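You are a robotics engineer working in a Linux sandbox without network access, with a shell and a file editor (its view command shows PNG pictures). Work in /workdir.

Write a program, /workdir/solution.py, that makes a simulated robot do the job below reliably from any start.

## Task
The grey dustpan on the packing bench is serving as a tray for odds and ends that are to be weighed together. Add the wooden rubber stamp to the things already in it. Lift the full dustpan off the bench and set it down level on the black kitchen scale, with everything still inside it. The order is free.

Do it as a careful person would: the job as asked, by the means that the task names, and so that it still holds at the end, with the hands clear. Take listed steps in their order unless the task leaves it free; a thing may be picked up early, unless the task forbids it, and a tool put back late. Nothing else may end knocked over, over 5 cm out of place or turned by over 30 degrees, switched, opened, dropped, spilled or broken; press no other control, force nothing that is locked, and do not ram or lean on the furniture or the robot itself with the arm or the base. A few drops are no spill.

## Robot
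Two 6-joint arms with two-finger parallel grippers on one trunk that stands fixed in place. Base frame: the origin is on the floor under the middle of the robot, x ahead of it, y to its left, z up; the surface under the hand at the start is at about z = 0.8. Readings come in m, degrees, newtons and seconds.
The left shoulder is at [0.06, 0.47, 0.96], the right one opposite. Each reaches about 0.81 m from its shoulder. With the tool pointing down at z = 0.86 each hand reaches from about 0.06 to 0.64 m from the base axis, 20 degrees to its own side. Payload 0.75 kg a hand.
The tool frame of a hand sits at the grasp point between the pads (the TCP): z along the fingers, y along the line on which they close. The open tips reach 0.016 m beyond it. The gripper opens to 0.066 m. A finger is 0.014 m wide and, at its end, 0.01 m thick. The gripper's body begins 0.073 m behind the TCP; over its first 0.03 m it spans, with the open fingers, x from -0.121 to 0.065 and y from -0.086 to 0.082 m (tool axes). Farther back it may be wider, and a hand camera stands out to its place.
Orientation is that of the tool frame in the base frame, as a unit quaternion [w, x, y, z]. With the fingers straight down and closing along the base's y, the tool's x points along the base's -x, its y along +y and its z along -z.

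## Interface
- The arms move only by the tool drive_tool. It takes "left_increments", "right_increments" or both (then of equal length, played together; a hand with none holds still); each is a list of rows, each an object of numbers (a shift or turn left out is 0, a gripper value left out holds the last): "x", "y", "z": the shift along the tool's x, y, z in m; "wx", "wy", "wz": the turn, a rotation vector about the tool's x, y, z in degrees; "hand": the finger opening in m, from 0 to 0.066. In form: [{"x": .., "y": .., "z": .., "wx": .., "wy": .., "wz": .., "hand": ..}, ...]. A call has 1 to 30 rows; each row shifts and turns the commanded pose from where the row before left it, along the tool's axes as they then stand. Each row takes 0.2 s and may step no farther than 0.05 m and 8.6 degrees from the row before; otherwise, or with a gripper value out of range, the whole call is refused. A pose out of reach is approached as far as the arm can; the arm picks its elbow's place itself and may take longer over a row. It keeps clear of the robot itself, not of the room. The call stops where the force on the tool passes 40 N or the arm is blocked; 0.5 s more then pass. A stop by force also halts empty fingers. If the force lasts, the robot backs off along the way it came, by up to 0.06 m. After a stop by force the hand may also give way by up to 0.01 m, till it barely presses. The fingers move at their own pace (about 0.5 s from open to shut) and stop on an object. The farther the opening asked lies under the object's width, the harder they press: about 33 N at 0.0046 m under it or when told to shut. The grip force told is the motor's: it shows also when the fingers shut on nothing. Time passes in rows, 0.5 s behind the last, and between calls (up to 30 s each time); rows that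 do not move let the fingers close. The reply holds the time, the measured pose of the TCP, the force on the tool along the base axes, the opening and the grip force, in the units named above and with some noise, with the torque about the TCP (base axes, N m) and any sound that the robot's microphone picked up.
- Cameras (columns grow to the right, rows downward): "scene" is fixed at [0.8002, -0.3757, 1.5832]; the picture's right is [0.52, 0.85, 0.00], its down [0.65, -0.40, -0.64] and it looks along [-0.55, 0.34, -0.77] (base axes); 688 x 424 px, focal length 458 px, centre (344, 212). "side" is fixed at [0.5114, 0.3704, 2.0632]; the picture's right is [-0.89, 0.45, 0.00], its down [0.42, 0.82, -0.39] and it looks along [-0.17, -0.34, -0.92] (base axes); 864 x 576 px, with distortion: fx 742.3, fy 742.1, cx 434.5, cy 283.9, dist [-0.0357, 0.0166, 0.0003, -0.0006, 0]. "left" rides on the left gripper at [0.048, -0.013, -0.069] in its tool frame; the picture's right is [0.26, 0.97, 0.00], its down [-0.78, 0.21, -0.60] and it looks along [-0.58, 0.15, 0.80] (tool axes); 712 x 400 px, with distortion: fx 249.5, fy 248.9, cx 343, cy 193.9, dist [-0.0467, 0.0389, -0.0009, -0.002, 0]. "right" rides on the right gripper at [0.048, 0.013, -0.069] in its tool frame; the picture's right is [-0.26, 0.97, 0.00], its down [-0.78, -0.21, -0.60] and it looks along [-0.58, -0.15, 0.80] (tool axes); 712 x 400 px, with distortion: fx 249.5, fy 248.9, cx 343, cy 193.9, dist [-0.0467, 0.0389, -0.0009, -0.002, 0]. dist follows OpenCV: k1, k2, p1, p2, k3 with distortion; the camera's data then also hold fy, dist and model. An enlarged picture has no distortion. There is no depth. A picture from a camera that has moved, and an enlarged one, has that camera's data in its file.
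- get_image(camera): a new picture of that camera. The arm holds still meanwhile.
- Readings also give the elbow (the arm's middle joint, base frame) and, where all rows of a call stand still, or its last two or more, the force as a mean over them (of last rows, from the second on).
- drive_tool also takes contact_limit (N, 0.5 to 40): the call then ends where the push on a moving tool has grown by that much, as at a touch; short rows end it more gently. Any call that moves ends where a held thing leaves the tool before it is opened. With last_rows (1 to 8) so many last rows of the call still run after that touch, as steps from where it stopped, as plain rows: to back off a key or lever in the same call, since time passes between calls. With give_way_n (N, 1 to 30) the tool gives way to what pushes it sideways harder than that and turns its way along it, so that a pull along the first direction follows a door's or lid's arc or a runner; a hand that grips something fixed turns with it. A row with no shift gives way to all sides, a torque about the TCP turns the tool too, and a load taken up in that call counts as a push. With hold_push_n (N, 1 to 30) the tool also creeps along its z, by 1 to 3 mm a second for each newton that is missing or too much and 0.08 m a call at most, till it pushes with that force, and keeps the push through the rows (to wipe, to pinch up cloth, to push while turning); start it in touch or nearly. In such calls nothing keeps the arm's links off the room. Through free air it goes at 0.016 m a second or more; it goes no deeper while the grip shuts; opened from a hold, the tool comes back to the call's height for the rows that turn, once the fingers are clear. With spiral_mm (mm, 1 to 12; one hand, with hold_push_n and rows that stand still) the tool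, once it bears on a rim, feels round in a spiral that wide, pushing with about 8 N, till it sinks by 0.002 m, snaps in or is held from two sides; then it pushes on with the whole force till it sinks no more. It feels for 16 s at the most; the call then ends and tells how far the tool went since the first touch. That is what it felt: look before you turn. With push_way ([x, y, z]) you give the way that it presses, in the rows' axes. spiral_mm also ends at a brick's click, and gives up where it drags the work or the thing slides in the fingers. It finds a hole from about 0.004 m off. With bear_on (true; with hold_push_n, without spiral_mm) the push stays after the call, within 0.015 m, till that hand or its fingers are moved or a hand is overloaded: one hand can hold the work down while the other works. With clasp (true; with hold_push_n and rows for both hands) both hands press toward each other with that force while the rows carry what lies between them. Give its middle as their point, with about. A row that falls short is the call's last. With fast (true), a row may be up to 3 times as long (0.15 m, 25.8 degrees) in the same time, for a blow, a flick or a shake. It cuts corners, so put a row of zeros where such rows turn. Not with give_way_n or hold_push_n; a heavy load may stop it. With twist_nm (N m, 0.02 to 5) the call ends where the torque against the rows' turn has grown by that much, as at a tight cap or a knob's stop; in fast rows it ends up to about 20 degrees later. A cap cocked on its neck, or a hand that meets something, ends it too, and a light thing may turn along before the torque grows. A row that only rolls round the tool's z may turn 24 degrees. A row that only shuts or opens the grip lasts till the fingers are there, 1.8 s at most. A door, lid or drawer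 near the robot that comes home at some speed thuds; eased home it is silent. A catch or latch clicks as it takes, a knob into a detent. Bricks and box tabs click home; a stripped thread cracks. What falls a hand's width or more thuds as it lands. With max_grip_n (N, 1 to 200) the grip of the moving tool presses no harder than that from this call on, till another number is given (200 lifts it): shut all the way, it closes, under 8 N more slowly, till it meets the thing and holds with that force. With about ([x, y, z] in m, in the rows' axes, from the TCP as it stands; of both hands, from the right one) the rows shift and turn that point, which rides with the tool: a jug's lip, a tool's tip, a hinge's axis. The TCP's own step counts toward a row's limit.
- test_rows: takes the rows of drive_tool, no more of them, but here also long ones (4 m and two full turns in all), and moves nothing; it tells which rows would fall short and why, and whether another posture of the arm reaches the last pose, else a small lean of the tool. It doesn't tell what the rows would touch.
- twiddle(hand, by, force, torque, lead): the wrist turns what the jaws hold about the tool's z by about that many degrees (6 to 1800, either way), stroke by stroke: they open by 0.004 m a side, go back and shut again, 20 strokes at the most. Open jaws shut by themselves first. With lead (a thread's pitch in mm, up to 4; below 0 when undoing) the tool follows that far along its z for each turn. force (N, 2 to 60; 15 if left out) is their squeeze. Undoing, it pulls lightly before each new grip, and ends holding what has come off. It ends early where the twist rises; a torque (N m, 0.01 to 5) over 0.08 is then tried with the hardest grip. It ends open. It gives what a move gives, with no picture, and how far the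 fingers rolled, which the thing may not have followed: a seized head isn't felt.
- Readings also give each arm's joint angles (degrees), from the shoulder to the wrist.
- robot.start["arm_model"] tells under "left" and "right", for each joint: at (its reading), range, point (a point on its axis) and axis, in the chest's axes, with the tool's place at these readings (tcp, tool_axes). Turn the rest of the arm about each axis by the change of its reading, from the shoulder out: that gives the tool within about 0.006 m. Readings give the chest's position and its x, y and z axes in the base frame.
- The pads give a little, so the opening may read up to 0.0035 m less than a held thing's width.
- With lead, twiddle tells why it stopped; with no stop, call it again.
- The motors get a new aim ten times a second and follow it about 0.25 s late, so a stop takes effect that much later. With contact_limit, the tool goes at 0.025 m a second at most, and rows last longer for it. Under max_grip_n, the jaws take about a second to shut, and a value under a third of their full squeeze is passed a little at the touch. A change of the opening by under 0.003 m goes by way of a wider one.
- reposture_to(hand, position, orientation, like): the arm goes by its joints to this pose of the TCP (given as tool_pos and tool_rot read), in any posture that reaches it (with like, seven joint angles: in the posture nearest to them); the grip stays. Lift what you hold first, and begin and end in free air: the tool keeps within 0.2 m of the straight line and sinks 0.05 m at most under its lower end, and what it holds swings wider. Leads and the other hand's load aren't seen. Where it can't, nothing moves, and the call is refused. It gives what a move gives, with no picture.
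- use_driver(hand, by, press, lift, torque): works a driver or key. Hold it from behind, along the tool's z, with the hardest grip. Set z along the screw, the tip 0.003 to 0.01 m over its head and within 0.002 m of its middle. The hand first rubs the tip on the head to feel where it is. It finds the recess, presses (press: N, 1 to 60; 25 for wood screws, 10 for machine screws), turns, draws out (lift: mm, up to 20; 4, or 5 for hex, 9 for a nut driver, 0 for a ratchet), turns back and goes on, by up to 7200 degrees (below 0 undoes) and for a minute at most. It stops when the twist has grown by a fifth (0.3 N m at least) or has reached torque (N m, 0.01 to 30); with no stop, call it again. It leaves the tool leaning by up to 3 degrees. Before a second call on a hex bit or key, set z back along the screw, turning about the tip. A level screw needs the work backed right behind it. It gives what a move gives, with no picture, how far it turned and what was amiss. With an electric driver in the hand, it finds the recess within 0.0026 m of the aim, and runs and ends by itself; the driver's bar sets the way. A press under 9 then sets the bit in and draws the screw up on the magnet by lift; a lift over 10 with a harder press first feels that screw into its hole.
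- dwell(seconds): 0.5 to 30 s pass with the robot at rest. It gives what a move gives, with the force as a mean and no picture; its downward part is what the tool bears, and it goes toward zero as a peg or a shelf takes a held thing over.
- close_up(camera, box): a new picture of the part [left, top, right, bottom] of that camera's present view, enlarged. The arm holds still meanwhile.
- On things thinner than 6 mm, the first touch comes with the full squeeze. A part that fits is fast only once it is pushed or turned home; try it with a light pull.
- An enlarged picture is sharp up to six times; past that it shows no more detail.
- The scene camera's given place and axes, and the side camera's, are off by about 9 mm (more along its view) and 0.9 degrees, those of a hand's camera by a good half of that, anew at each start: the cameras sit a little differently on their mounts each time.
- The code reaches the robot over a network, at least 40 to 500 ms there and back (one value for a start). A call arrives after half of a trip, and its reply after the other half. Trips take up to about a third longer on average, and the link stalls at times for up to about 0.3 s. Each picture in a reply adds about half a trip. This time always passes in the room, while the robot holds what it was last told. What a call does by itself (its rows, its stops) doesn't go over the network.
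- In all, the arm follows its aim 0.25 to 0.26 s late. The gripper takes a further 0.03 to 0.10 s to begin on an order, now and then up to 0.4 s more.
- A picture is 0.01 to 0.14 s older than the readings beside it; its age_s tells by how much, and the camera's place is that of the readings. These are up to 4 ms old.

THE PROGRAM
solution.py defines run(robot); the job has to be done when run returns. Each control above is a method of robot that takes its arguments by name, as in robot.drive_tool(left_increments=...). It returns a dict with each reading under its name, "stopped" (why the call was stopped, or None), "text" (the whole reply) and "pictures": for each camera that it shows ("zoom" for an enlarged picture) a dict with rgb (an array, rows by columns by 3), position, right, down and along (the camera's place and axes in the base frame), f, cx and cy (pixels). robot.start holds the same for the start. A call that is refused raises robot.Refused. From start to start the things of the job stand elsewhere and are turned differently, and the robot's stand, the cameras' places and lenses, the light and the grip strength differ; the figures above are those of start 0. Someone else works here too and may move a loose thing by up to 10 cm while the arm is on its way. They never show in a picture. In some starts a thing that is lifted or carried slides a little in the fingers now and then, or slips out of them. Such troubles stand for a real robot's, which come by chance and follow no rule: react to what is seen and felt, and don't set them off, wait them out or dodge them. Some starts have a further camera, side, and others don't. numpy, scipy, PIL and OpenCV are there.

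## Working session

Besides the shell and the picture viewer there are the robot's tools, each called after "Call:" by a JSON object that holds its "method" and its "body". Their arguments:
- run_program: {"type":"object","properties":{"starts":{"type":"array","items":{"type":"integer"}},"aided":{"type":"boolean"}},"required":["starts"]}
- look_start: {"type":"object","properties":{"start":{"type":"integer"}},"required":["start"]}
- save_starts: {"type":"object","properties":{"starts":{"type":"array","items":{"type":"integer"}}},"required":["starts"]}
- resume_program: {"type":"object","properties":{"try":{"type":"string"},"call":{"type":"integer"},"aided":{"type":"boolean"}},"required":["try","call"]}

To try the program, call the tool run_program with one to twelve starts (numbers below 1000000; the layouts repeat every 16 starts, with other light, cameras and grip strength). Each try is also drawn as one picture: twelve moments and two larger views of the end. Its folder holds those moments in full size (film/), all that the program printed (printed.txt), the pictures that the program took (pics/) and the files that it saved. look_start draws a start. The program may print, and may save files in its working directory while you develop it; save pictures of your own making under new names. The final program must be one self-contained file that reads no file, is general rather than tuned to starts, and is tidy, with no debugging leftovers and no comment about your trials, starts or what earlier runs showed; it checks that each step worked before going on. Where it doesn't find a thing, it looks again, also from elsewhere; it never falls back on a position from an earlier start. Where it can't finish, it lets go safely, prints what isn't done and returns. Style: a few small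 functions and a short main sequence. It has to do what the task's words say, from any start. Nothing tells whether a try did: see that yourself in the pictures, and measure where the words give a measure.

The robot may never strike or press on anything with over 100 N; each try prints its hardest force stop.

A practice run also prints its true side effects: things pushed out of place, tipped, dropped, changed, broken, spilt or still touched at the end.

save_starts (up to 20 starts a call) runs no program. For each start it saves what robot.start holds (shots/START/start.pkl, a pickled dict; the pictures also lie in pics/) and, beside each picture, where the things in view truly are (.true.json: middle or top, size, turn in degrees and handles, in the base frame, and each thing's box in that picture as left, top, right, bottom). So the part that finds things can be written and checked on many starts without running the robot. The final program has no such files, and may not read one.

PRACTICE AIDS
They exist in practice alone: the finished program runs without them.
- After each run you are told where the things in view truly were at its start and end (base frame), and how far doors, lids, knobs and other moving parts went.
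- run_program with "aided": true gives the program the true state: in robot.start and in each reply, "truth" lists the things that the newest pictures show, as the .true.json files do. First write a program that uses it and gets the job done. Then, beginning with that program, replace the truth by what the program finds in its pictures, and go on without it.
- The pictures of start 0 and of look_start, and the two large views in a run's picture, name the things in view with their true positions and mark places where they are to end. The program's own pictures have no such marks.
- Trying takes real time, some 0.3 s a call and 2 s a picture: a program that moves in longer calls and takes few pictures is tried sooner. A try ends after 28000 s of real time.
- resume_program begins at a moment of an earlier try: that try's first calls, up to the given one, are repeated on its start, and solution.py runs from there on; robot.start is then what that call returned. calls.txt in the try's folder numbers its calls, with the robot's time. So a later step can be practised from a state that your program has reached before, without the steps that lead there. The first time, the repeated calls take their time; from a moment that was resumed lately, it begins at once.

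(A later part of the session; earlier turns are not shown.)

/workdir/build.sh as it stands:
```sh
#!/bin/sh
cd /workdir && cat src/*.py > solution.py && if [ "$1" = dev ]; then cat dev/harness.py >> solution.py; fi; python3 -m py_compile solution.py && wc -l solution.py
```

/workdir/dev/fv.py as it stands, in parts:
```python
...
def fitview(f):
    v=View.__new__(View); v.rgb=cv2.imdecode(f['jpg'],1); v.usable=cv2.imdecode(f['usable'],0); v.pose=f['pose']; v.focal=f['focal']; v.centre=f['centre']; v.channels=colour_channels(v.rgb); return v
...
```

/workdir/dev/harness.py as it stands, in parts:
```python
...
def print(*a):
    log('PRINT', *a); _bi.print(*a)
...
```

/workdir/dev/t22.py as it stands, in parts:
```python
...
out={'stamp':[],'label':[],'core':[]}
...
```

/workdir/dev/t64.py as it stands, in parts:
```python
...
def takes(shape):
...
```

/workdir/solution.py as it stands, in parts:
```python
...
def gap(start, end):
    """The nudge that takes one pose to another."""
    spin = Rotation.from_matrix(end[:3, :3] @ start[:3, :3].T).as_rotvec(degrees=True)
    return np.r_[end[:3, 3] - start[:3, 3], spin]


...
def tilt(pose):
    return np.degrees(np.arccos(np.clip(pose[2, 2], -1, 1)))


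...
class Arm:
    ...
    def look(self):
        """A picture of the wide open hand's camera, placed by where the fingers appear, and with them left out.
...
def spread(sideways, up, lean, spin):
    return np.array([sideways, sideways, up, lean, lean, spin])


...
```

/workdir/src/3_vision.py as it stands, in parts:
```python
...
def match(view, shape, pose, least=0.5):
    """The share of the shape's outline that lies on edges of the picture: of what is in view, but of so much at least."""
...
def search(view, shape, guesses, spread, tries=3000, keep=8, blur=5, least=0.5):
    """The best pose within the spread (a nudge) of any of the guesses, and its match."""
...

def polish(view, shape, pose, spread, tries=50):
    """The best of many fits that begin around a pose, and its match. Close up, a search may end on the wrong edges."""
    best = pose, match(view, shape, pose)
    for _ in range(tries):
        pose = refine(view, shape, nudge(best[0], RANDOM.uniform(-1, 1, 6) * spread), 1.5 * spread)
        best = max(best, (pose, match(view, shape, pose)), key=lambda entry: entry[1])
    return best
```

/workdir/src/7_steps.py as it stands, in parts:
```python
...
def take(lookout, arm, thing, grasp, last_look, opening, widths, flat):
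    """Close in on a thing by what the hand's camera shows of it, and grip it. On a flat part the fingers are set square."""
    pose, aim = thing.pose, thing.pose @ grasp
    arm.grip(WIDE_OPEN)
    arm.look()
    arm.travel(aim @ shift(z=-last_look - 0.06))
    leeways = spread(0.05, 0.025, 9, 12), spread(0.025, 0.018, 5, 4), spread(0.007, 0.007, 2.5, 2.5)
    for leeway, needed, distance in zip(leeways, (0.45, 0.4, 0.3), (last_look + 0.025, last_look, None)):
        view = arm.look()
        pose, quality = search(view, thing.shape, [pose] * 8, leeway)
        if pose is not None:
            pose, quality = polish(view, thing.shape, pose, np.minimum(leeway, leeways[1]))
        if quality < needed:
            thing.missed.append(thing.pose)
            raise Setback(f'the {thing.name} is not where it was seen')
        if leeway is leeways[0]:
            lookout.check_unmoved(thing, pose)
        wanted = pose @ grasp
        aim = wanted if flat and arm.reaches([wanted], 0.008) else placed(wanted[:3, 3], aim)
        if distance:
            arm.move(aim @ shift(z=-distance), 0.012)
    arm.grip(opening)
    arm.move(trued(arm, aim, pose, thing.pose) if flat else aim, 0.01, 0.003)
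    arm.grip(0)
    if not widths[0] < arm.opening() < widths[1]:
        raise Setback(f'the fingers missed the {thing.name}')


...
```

```bash
cd /workdir; sed -n 1,215p src/6_find.py; cat dev/t66.py; cat dev/t65.py
```

```text
# ---------------------------------------------------------------- finding the things on the bench

WORK_AREA = np.array(box((0.2, 0.62), (-0.56, 0.42), (BENCH, BENCH + 0.08)))
FOUND = 0.5
GLIMPSED = 0.15  # the match of a stamp between the fingers


def spread(sideways, up, lean, spin):
    return np.array([sideways, sideways, up, lean, lean, spin])


def close_view(robot, camera, points):
    """An enlarged picture of a fixed camera that takes in these points."""
    whole = View(robot.start['pictures'][camera])
    size = np.array(whole.usable.shape[::-1])
    pixels = whole.project(points)
    low = np.clip(pixels.min(axis=0), 0, size - 60)
    high = np.clip(pixels.max(axis=0), low + 60, size)
    return View(robot.close_up(camera=camera, box=[int(v) for v in (*low, *high)])['pictures']['zoom'])


def along_ray(view, point, height):
    """The point at this height on the camera's line of sight through the given one."""
    eye = view.pose[:3, 3]
    return eye + (point - eye) * (height - eye[2]) / (point[2] - eye[2])


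def at_rest(view, pose, like):
    """A fitted pose with the height and lean of a thing that rests: a picture tells little of how far off it is."""
    return placed(along_ray(view, pose[:3, 3], like[2, 3]), turn(z=gap(like, pose)[5]) @ like)


def misjudged(view, pose, error):
    """A pose with an error (a nudge) in height and lean added to it, on the same line of sight."""
    return placed(along_ray(view, pose[:3, 3], pose[2, 3] + error[2]), nudge(pose, error))


def bench_grid(yaws):
    return [shift(x, y, BENCH) @ turn(z=a) for x in (0.32, 0.42, 0.52) for y in np.arange(-0.4, 0.31, 0.1) for a in yaws]


def find_scale(view, lean):
    """The scale's pose. Its outline doesn't tell at which end the button is; the controls have to show."""
    pose, quality = search(view, SCALE, bench_grid(range(0, 180, 30)), spread(0.05, 0.01 * lean, 0.6 * lean, 15), tries=1000)
    if pose is not None:
        pose, quality = search(view, SCALE, [pose, pose @ turn(z=180)] * 2, spread(0.012, 0.008 * lean, 0.5 * lean, 2), tries=1000)
    if quality > FOUND and match(view, CONTROLS, pose) > max(0.45, 0.15 + match(view, CONTROLS, pose @ turn(z=180))):
        yield at_rest(view, pose, shift(z=BENCH) @ turn(z=yaw(pose)))


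def find_pan(view, lean):
    pose, quality = search(view, PAN, bench_grid((-30, 0, 30)), spread(0.05, 0.012, 1.5 * lean, 15), tries=1500)
    if pose is not None:
        pose, quality = search(view, PAN, [pose] * 4, spread(0.02, 0.015, 8, 8))
    if quality > FOUND:
        yield at_rest(view, pose, shift(z=BENCH) @ turn(z=yaw(pose)))


def wooden_spots(view, cell=0.04):
    """Places on the bench where something of the stamp's colour shows."""
    rows, columns = np.nonzero((view.channels['wood'] > 1) & (view.usable > 0))
    rays = np.c_[(np.c_[columns, rows] - view.centre) / view.focal, np.ones(len(rows))] @ view.pose[:3, :3].T
    depths = (BENCH + 0.03 - view.pose[2, 3]) / np.minimum(rays[:, 2], -0.1)
    spots = view.pose[:3, 3] + rays * depths[:, None]
    areas = (depths / view.focal[0]) ** 2 * np.all((spots > WORK_AREA[0]) & (spots < WORK_AREA[-1]), axis=1)
    owner = np.unique(np.floor(spots[:, :2] / cell), axis=0, return_inverse=True)[1].ravel()
    return [spots[owner == i].mean(axis=0) for i in np.nonzero(np.bincount(owner, areas) > 2.5e-4)[0]]


def beside(scale, points):
    """How far points lie outside the scale's outline; below zero they are inside."""
    return (np.abs(apply(inv(scale), points)[..., :2]) - (0.12, 0.14)).max(axis=-1)


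def out_of_scale(view, stamp, scale):
    """A stamp that seems to be in the scale lies on it, nearer to the camera."""
    corners = apply(stamp, STAMP.corners)
    if np.any((beside(scale, corners) < -0.004) & (corners[:, 2] < BENCH + SCALE_TOP - 0.004)):
        return out_of_scale(view, placed(along_ray(view, stamp[:3, 3], stamp[2, 3] + 0.004), stamp), scale)
    return stamp


def fallen(height, way):
    """Poses of a stamp that has fallen over in this way, with its neck at this height."""
    return [shift(z=height) @ turn(z=a) @ way @ shift(z=0.03) for a in range(0, 360, 30)]


def find_stamp(view, lean, scale):
    """The stamp may stand, lie on a long side or on an end, or lean on the scale's edge, and one can look like another.
    All poses that fit are given, the likeliest first."""
    anywhere, found = wooden_spots(view), []
    at_edge = [spot for spot in anywhere if abs(beside(scale, spot)) < 0.04]
    cases = ((0.07, anywhere, [shift(z=KNOB_HEIGHT) @ turn(z=a) for a in range(0, 180, 30)]),
             (0, anywhere, fallen(KNOB, turn(x=90))),
             (-0.02, anywhere, fallen(0.024, turn(y=105))),
             (-0.02, at_edge, fallen(0.026, turn(x=60)) + fallen(0.035, turn(y=80)) + fallen(0.03, turn(x=118))))
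    for favour, spots, ways in cases:
        guesses = [shift(*spot[:2], BENCH) @ way for spot in spots for way in ways]
        pose, quality = search(view, STAMP, guesses, spread(0.025, 0.01, 2 + 2 * lean, 15), tries=500, keep=12, blur=3, least=1)
        if quality > FOUND:
            found.append((quality + favour, at_rest(view, pose, min(guesses, key=lambda guess: norm(gap(guess, pose)[3:])))))
    return [out_of_scale(view, pose, scale) for _, pose in sorted(found, key=lambda entry: -entry[0])]


class Thing:
    """Where a thing is, by how much each fixed camera misjudges its height and lean, and where a hand didn't find it."""

    def __init__(self, name, shape, finder, most_turn):
        self.name, self.shape, self.finder, self.most_turn = name, shape, finder, most_turn
        self.pose, self.errors, self.missed, self.doubted = None, {}, [], False

    def misses(self, pose):
        return sum(np.all(np.abs(gap(pose, missed)) < spread(0.02, 0.02, 15, 30)) for missed in self.missed)

    def may_have(self, pose):
        """Whether a pose is neither one where the thing was missed again and again, nor turned more than a push would turn it."""
        return self.misses(pose) < 3 and (self.pose is None or abs(gap(self.pose, pose)[5]) <= self.most_turn)

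    def seen_in(self, view, lean):
        """The likeliest pose in a picture whose camera may lean off by about so many degrees, or None."""
        return min(filter(self.may_have, self.finder(view, lean)), key=self.misses, default=None)


class Lookout:
    """Keeps track of the things, as far as it can with one camera, the first in its list, so that their poses agree."""

    def __init__(self, robot, arms):
        self.robot, self.arms = robot, arms
        self.cameras = [camera for camera in ('scene', 'side') if camera in robot.start['pictures']]
        self.pan, self.scale = Thing('dustpan', PAN, find_pan, 60), Thing('scale', SCALE, find_scale, 60)
        self.stamp = Thing('stamp', STAMP, lambda view, lean: find_stamp(view, lean, self.scale.pose), 180)
        self.first_load, self.stamp_spot, self.stamp_taken = None, None, False

    def view_of(self, thing, camera=None, margin=0.05):
        """An enlarged picture of a thing. The edges of the pan and of the dark arms must not be taken for the scale's."""
        camera = camera or self.cameras[0]
        points = apply(thing.pose, thing.shape.corners)[:, None] + box(*[(-margin, margin)] * 3)
        view = close_view(self.robot, camera, points.reshape(-1, 3))
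        if thing is self.scale:
            hiding = [] if self.pan.pose is None else [apply(self.pan.pose, PAN.corners)]
            hiding += [link for arm in self.arms for link in arm.links() if camera in thing.errors]
            for corners in hiding:
                view.cover(view.project(corners))
        return view

    def follow(self, thing, camera=None, resting=True, needed=FOUND):
        """Look for a thing around where it should be, and tell whether it shows; right there, with the match needed.
        The farther off a pose is, the better it has to fit. A hidden thing keeps its pose while nothing speaks against it."""
        camera = camera or self.cameras[0]
        view, error = self.view_of(thing, camera), thing.errors.get(camera)
        guess = thing.pose if error is None else misjudged(view, thing.pose, error)
        shown, fit = view.outline(thing.shape, guess)[-1].sum(), match(view, thing.shape, guess)
        share = min(1, 2 * shown)
        if error is not None and (shown < 0.25 or shown < 0.65 and fit > 0.6 * share * needed):
            return True
        guesses = [guess if resting else shift(z=-drop) @ guess for drop in (0, 0, 0, 0.02, 0.04)]
        seen, quality = search(view, thing.shape, guesses, spread(0.035, 0.015, 2 if resting else 6, 10))
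        if error is not None:
            near = search(view, thing.shape, [guess] * 2, spread(0.012, 0.002 if resting else 0.006, 0.7, 3), tries=1000)
            seen, quality = near if near[1] > quality - 0.04 else (seen, quality)
            seen = guess if resting and fit > 0.9 * quality else seen
        if seen is None or quality <= share * (needed if norm(gap(guess, seen)[:3]) < 0.025 else FOUND):
            return False
        if resting or error is None:
            thing.pose = at_rest(view, seen, thing.pose)
            thing.errors.setdefault(camera, gap(thing.pose, seen) * [0, 0, 1, 1, 1, 0])
        else:
            thing.pose = misjudged(view, seen, -error)
        return True

    def spot(self, thing, camera):
        """Look for a thing all over the bench, and tell whether it shows. What looks like it has to bear a closer look."""
        view, before = close_view(self.robot, camera, WORK_AREA), thing.pose
        for _ in range(3):
            thing.pose = thing.seen_in(view, 1)
            if thing.pose is None:
                break
            if self.follow(thing, camera):
                return True
            view.cover(view.project(apply(thing.pose, thing.shape.corners)))
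        thing.pose = before
        return False

    def locate(self, thing):
        return thing.pose is not None and self.follow(thing) or self.spot(thing, self.cameras[0])

    def find(self, thing):
        """Look for a thing from one place after another, with the fixed cameras and then the hands'; tell whether it shows."""
        if self.locate(thing) or any(self.spot(thing, camera) for camera in self.cameras[1:]):
            return True
        for x, y, arm in itertools.product((0.3, 0.4), (0.28, 0.08), self.arms):
            arm.grip(WIDE_OPEN)
            arm.travel(shift(x, np.copysign(y, arm.shoulder[1]), BENCH + 0.28) @ DOWN)
            thing.pose = thing.seen_in(arm.look(), 5)
            arm.park()
            if thing.pose is not None:
                return True
        return False

    def settle_pan(self):
        """Mend the pan's pose by what it rests on: the bench, the scale, or both, when it leans on the scale's edge."""
        view = View(self.robot.start['pictures'][self.cameras[0]])
        low, half, high = (at_rest(view, self.pan.pose, level(self.pan.pose, BENCH + k * SCALE_TOP)) for k in (0, 0.5, 1))
        apart = abs((inv(self.scale.pose) @ low)[1, 3])
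        self.pan.pose = low if apart > 0.28 else half if apart > 0.13 else high
        if self.pan.pose is not half:
            self.pan.errors.clear()
        self.follow(self.pan, resting=False)

    def check_unmoved(self, thing, seen):
        """Give up a grasp if the thing is no longer where it was. Where the fixed camera can't tell, the pose seen from
        the hand counts; as that may be off by as much, no grasp is given up twice in a row."""
        before = thing.pose
        now = thing.pose if self.follow(thing) else seen
        thing.doubted = norm(gap(before, now)[:2]) > 0.02 and not thing.doubted
exec(open('/workdir/dev/t64.py').read().split("def ref")[0])
leeways = spread(0.05, 0.025, 9, 12), spread(0.025, 0.018, 5, 4), spread(0.007, 0.007, 2.5, 2.5)
def one(t):
    name,H=t; pose=H[0]['guess']; out=[]; t0=time.process_time()
    for f,l in zip(H,leeways):
        v=fitview(f); pose,q=polish(v,STAMP,search(v,STAMP,[pose]*8,l)[0],np.minimum(l,leeways[1]))
        out.append((q,f['q'],gap(f['fit'],pose)*[1e3,1e3,1e3,1,1,1]))
    return out,time.process_time()-t0
if __name__=='__main__':
    cv2.setNumThreads(1); T=takes('stamp')
    with Pool(2) as p: O=p.map(one,T)
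    E=np.array([[norm(d[:3]) for q,q0,d in o] for o,t in O]); print(len(T),'time',np.mean([t for o,t in O]).round(1),'median',np.median(E,0).round(1),'90%',np.percentile(E,90,axis=0).round(1))
    for (n,H),(o,t),e in zip(T,O,E):
        if e[1:].max()>5: print(n,H[0]['call'],'tilt %.0f'%tilt(H[0]['guess']),' '.join('%.2f/%.2f%s'%(q,q0,d[:3].round().astype(int)) for q,q0,d in o))
exec(open('/workdir/dev/fv.py').read().split("if __name__")[0])
from multiprocessing import Pool
T,R=load('/workdir/dev/panref.pkl')
def hop(view,shape,best,leeway,tries,seed=0):
    random=np.random.default_rng(seed)
    for _ in range(tries):
        trial=refine(view,shape,nudge(best[0],random.uniform(-1,1,6)*leeway),leeway*1.5)
        best=max(best,(trial,match(view,shape,trial)),key=lambda e:e[1])
    return best
L1,L2,L3=spread(0.05,0.025,7,10),spread(0.014,0.014,3.5,3.5),spread(0.007,0.007,2.5,2.5)
W1,W2=spread(0.05,0.025,9,12),spread(0.025,0.018,5,4)
VAR=dict(
 old=[(L1,None,0),(L2,None,0),(L3,None,0)],
 wide=[(W1,None,0),(W2,None,0),(L3,None,0)],
 hop=[(W1,W2,40),(L2,W2,60),(L3,None,0)],
 simple=[(W1,W2,50),(W2,W2,50),(L3,L3,50)],
 hop3=[(W1,W2,40),(L2,W2,60),(L3,L3,20)],
)
def one(a):
    i,var,seed=a; name,H=T[i]; rng=np.random.default_rng(seed*1000+i)
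    pose=nudge(H[0]['guess'],rng.uniform(-1,1,6)*spread(0.008,0.003,1,1)*(seed>0)); g=[-0.0807,0.04 if H[0]['tag']=='left' else -0.04,0.028]; out=[]
    t0=time.process_time()
    for f,(lee,hl,n) in zip(H,VAR[var]):
        v=fitview(f); best=search(v,PAN,[pose]*8,lee)
        if n: best=hop(v,PAN,best,hl,n,seed)
        pose=best[0]; out.append((best[1],(apply(pose,g)-apply(R[i][1],g))*1e3))
    return out,time.process_time()-t0
if __name__=='__main__':
    cv2.setNumThreads(1)
    for var in sys.argv[2:]:
        J=[(i,var,int(sys.argv[1])) for i in range(len(T))]
        with Pool(2) as p: O=p.map(one,J)
        E=np.array([[norm(d) for q,d in o] for o,t in O]); Q=np.array([[q for q,d in o] for o,t in O])
        print(var,'time %.1f'%np.mean([t for o,t in O]),'q',Q.mean(0).round(3),'med',np.median(E,0).round(1),'>8:',(E>8).sum(0),'>12:',(E>12).sum(0),'>20:',(E>20).sum(0),flush=True)
        for (i,_,_),(o,t) in zip(J,O):
            if max(norm(o[1][1]),norm(o[2][1]))>11: print('   ',T[i][0],T[i][1][1]['call'],'ref %.2f'%R[i][0],' '.join('%.2f%s'%(q,d.round().astype(int)) for q,d in o),flush=True)
```

```bash
cd /workdir; python3 - <<'E'
p='src/7_steps.py'; s=open(p).read()
old=s[s.index("    leeways = spread(0.05, 0.025, 9, 12)"):s.index("        if quality < needed:\n            thing.missed")]
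new='''    leeways = spread(0.05, 0.025, 9, 12), spread(0.014, 0.014, 3.5, 3.5), spread(0.007, 0.007, 2.5, 2.5)
    for leeway, needed, distance in zip(leeways, (0.45, 0.4, 0.3), (last_look + 0.025, last_look, None)):
        view = arm.look()
        pose, quality = search(view, thing.shape, [pose] * 8, leeway)
        if flat and distance and pose is not None:
            pose, quality = polish(view, thing.shape, pose, spread(0.025, 0.018, 5, 4))
'''
s=s.replace(old,new); open(p,'w').write(s)
p='src/3_vision.py'; s=open(p).read()
s=s.replace("def polish(view, shape, pose, spread, tries=50):","def polish(view, shape, pose, spread, tries=60):")
s=s.replace("Close up, a search may end on the wrong edges.","Close up, a search may end on the wrong ones of many parallel edges.")
open(p,'w').write(s)
E
./build.sh; grep -n "def polish" -A3 solution.py
cat > dev/t67.py <<'E'
exec(open('/workdir/dev/t64.py').read().split("def ref")[0])
leeways = spread(0.05, 0.025, 9, 12), spread(0.014, 0.014, 3.5, 3.5), spread(0.007, 0.007, 2.5, 2.5)
def one(t):
    name,H=t; pose=H[0]['guess']; out=[]; t0=time.process_time()
    for f,l in zip(H,leeways):
        v=fitview(f); pose,q=search(v,STAMP,[pose]*8,l)
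        out.append((q,f['q'],gap(f['fit'],pose)*[1e3,1e3,1e3,1,1,1]))
    return out,time.process_time()-t0
if __name__=='__main__':
    cv2.setNumThreads(1); T=takes('stamp')
    with Pool(2) as p: O=p.map(one,T)
    E=np.array([[norm(d[:3]) for q,q0,d in o] for o,t in O]); print(len(T),'time',np.mean([t for o,t in O]).round(1),'median',np.median(E,0).round(1),'90%',np.percentile(E,90,axis=0).round(1))
    for (n,H),(o,t),e in zip(T,O,E):
        if e[1:].max()>5: print(n,H[0]['call'],'tilt %.0f'%tilt(H[0]['guess']),' '.join('%.2f/%.2f%s'%(q,q0,d[:3].round().astype(int)) for q,q0,d in o))
E
time python3 dev/t67.py
```

```text
1027 solution.py
347:def polish(view, shape, pose, spread, tries=60):
348-    """The best of many fits that begin around a pose, and its match. Close up, a search may end on the wrong ones of many parallel edges."""
349-    best = pose, match(view, shape, pose)
350-    for _ in range(tries):
104 time 1.4 median [0.1 0.1 0.1] 90% [0.4 0.3 0.3]
real	1m14.731s
user	2m17.667s
sys	0m6.647s
```

```bash
cd /workdir; python3 - <<'E'
p='src/3_vision.py'; s=open(p).read()
s=s.replace("The best of many fits that begin around a pose, and its match. Close up, a search may end on the wrong ones of many parallel edges.","The best of many fits that begin around a pose, and its match. Among parallel edges, a search may end on the wrong ones.")
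open(p,'w').write(s)
E
./build.sh dev; cat dev/lg.sh; cat dev/ends.py
```

```text
1125 solution.py
#!/bin/sh
# compact log: lg.sh run from to
awk -v a=$2 -v b=$3 '{n=substr($0,2,3)+0} n>=a && n<=b' /workdir/runs/$1/log.txt | grep -v "fit other" | sed -e 's/ z\[[^]]*\]//' -e 's/ F=\[[^,]*,[^,]*,/ Fz/' -e 's/ [0-9.]*s TRUE/ T/' -e 's/  */ /g' -e 's/(the readings are.*//' -e 's/; the commanded pose.*//' -e 's/0\.0*\([0-9]\{3,4\}\)/&/g' | cut -c1-${4:-170}
import cv2,numpy as np,glob,sys
ims=[]
for d in sorted(glob.glob(f'/workdir/runs/{sys.argv[1]}_start*')):
    p=sorted(glob.glob(d+'/pics/*_zoom.png'))[-1]; im=cv2.resize(cv2.imread(p),(380,250),interpolation=cv2.INTER_AREA); cv2.putText(im,d[-4:],(5,22),0,0.7,(0,255,255),2); ims.append(im)
while len(ims)%4: ims.append(ims[0]*0)
cv2.imwrite('/workdir/pics/a.png',np.vstack([np.hstack(ims[i:i+4]) for i in range(0,len(ims),4)]))
```

Call:
{"method": "run_program", "body": {"starts": [2052], "aided": true}}

```text
start 2052: the program ran to its end; ended at 198 s after 143 calls; force stops 0; side effects: none; picture: runs/043_start2052/film.png
truly, at the start (base frame, m): rubber stamp middle [0.442, 0.011, 0.839], turned -22.0 degrees; dustpan top [0.45, 0.187, 0.805], turned 0.0 degrees; dustpan middle [0.412, 0.187, 0.832], turned 0.0 degrees; kitchen scale pan top [0.425, -0.232, 0.824], turned 0.0 degrees; kitchen scale middle [0.425, -0.25, 0.812], turned 0.0 degrees; empty tape core middle [0.45, 0.247, 0.828], turned -90.0 degrees; marker pen middle [0.475, 0.137, 0.813], turned -90.0 degrees; this way up label middle [0.598, -0.103, 0.801], turned -90.0 degrees; fragile label middle [0.598, 0.003, 0.801], turned -90.0 degrees; kitchen scale tare button middle [0.503, -0.356, 0.825], slid to -0.0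 (shut 0.0, open 0.002); label backing sheet middle [0.635, -0.05, 0.8], turned -90.0 degrees; packing slip middle [0.61, -0.262, 0.8]; checked label middle [0.671, -0.103, 0.801], turned -90.0 degrees; heavy label middle [0.671, 0.003, 0.801], turned -90.0 degrees
truly, at the end (base frame, m): rubber stamp middle [0.403, -0.243, 0.867], turned -99.0 degrees; dustpan top [0.423, -0.21, 0.829], turned 0.0 degrees; dustpan middle [0.385, -0.21, 0.856], turned 0.0 degrees; kitchen scale pan top [0.425, -0.232, 0.824], turned 0.0 degrees; marker pen middle [0.44, -0.261, 0.836], turned -90.0 degrees; kitchen scale tare button middle [0.503, -0.356, 0.825], slid to -0.0 (shut 0.0, open 0.002); kitchen scale middle [0.425, -0.25, 0.812], turned 0.0 degrees
truly, parts that move: kitchen scale tare button slides from 0 (shut) to 2 (open) mm: -0 at the start, -0 to -0 on the way, -0 at the end; top desk pedestal drawer slides from 0 (shut) to 455 (open) mm: 0 at the start, 0 to 0 on the way, 0 at the end
Done: the dustpan is on the scale, with the stamp and its other things in it.
```

View /workdir/runs/043_start2052/film.png

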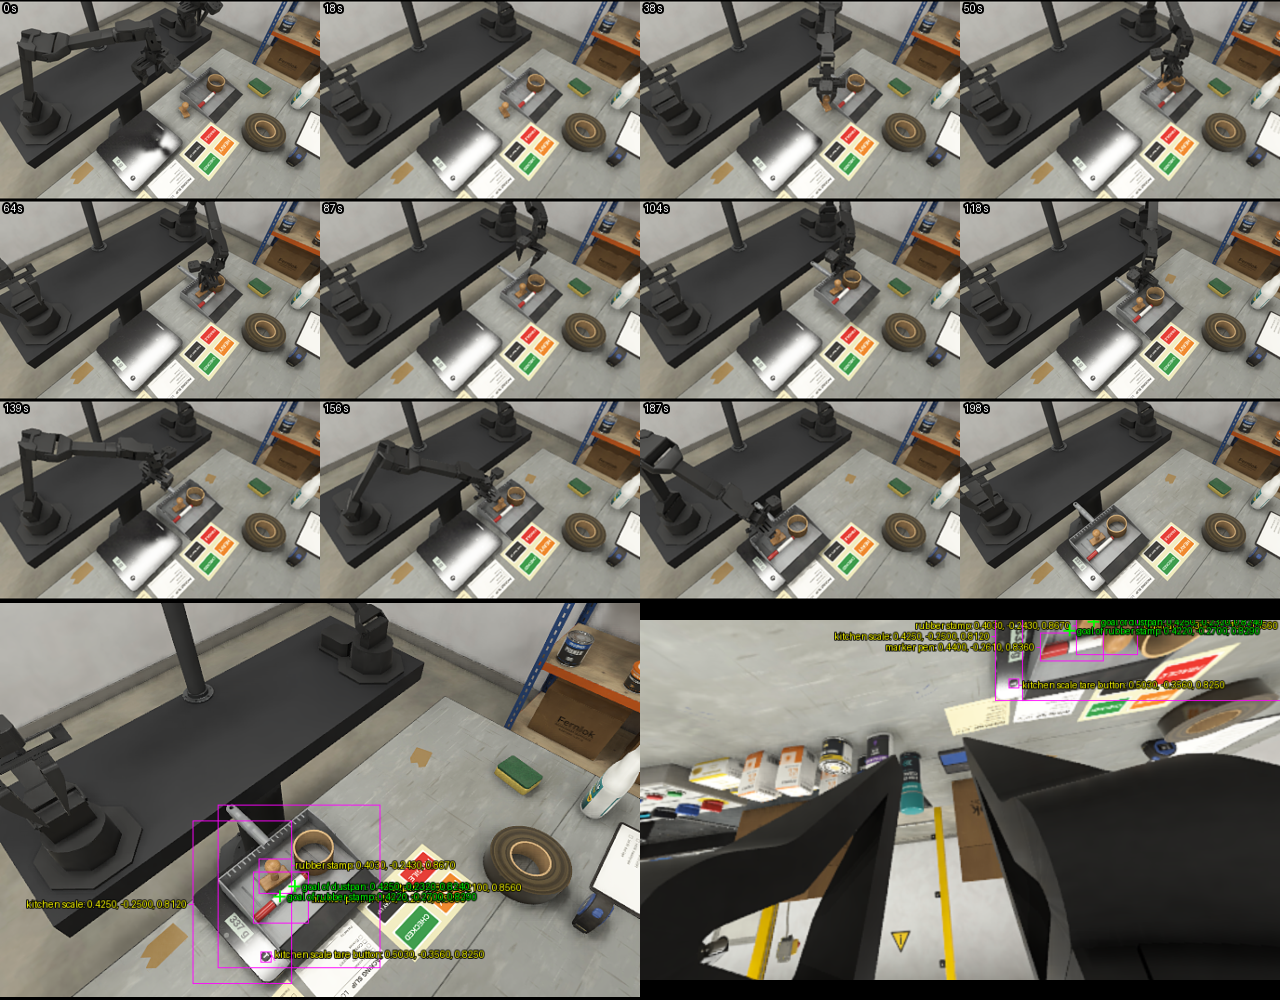

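```bash
cd /workdir; ./build.sh; python3 dev/ends.py 043; ls runs/043_start2052/pics | tail -5
```

```text
1027 solution.py
165_zoom.png
166_zoom.json
166_zoom.png
168_zoom.json
168_zoom.png
```

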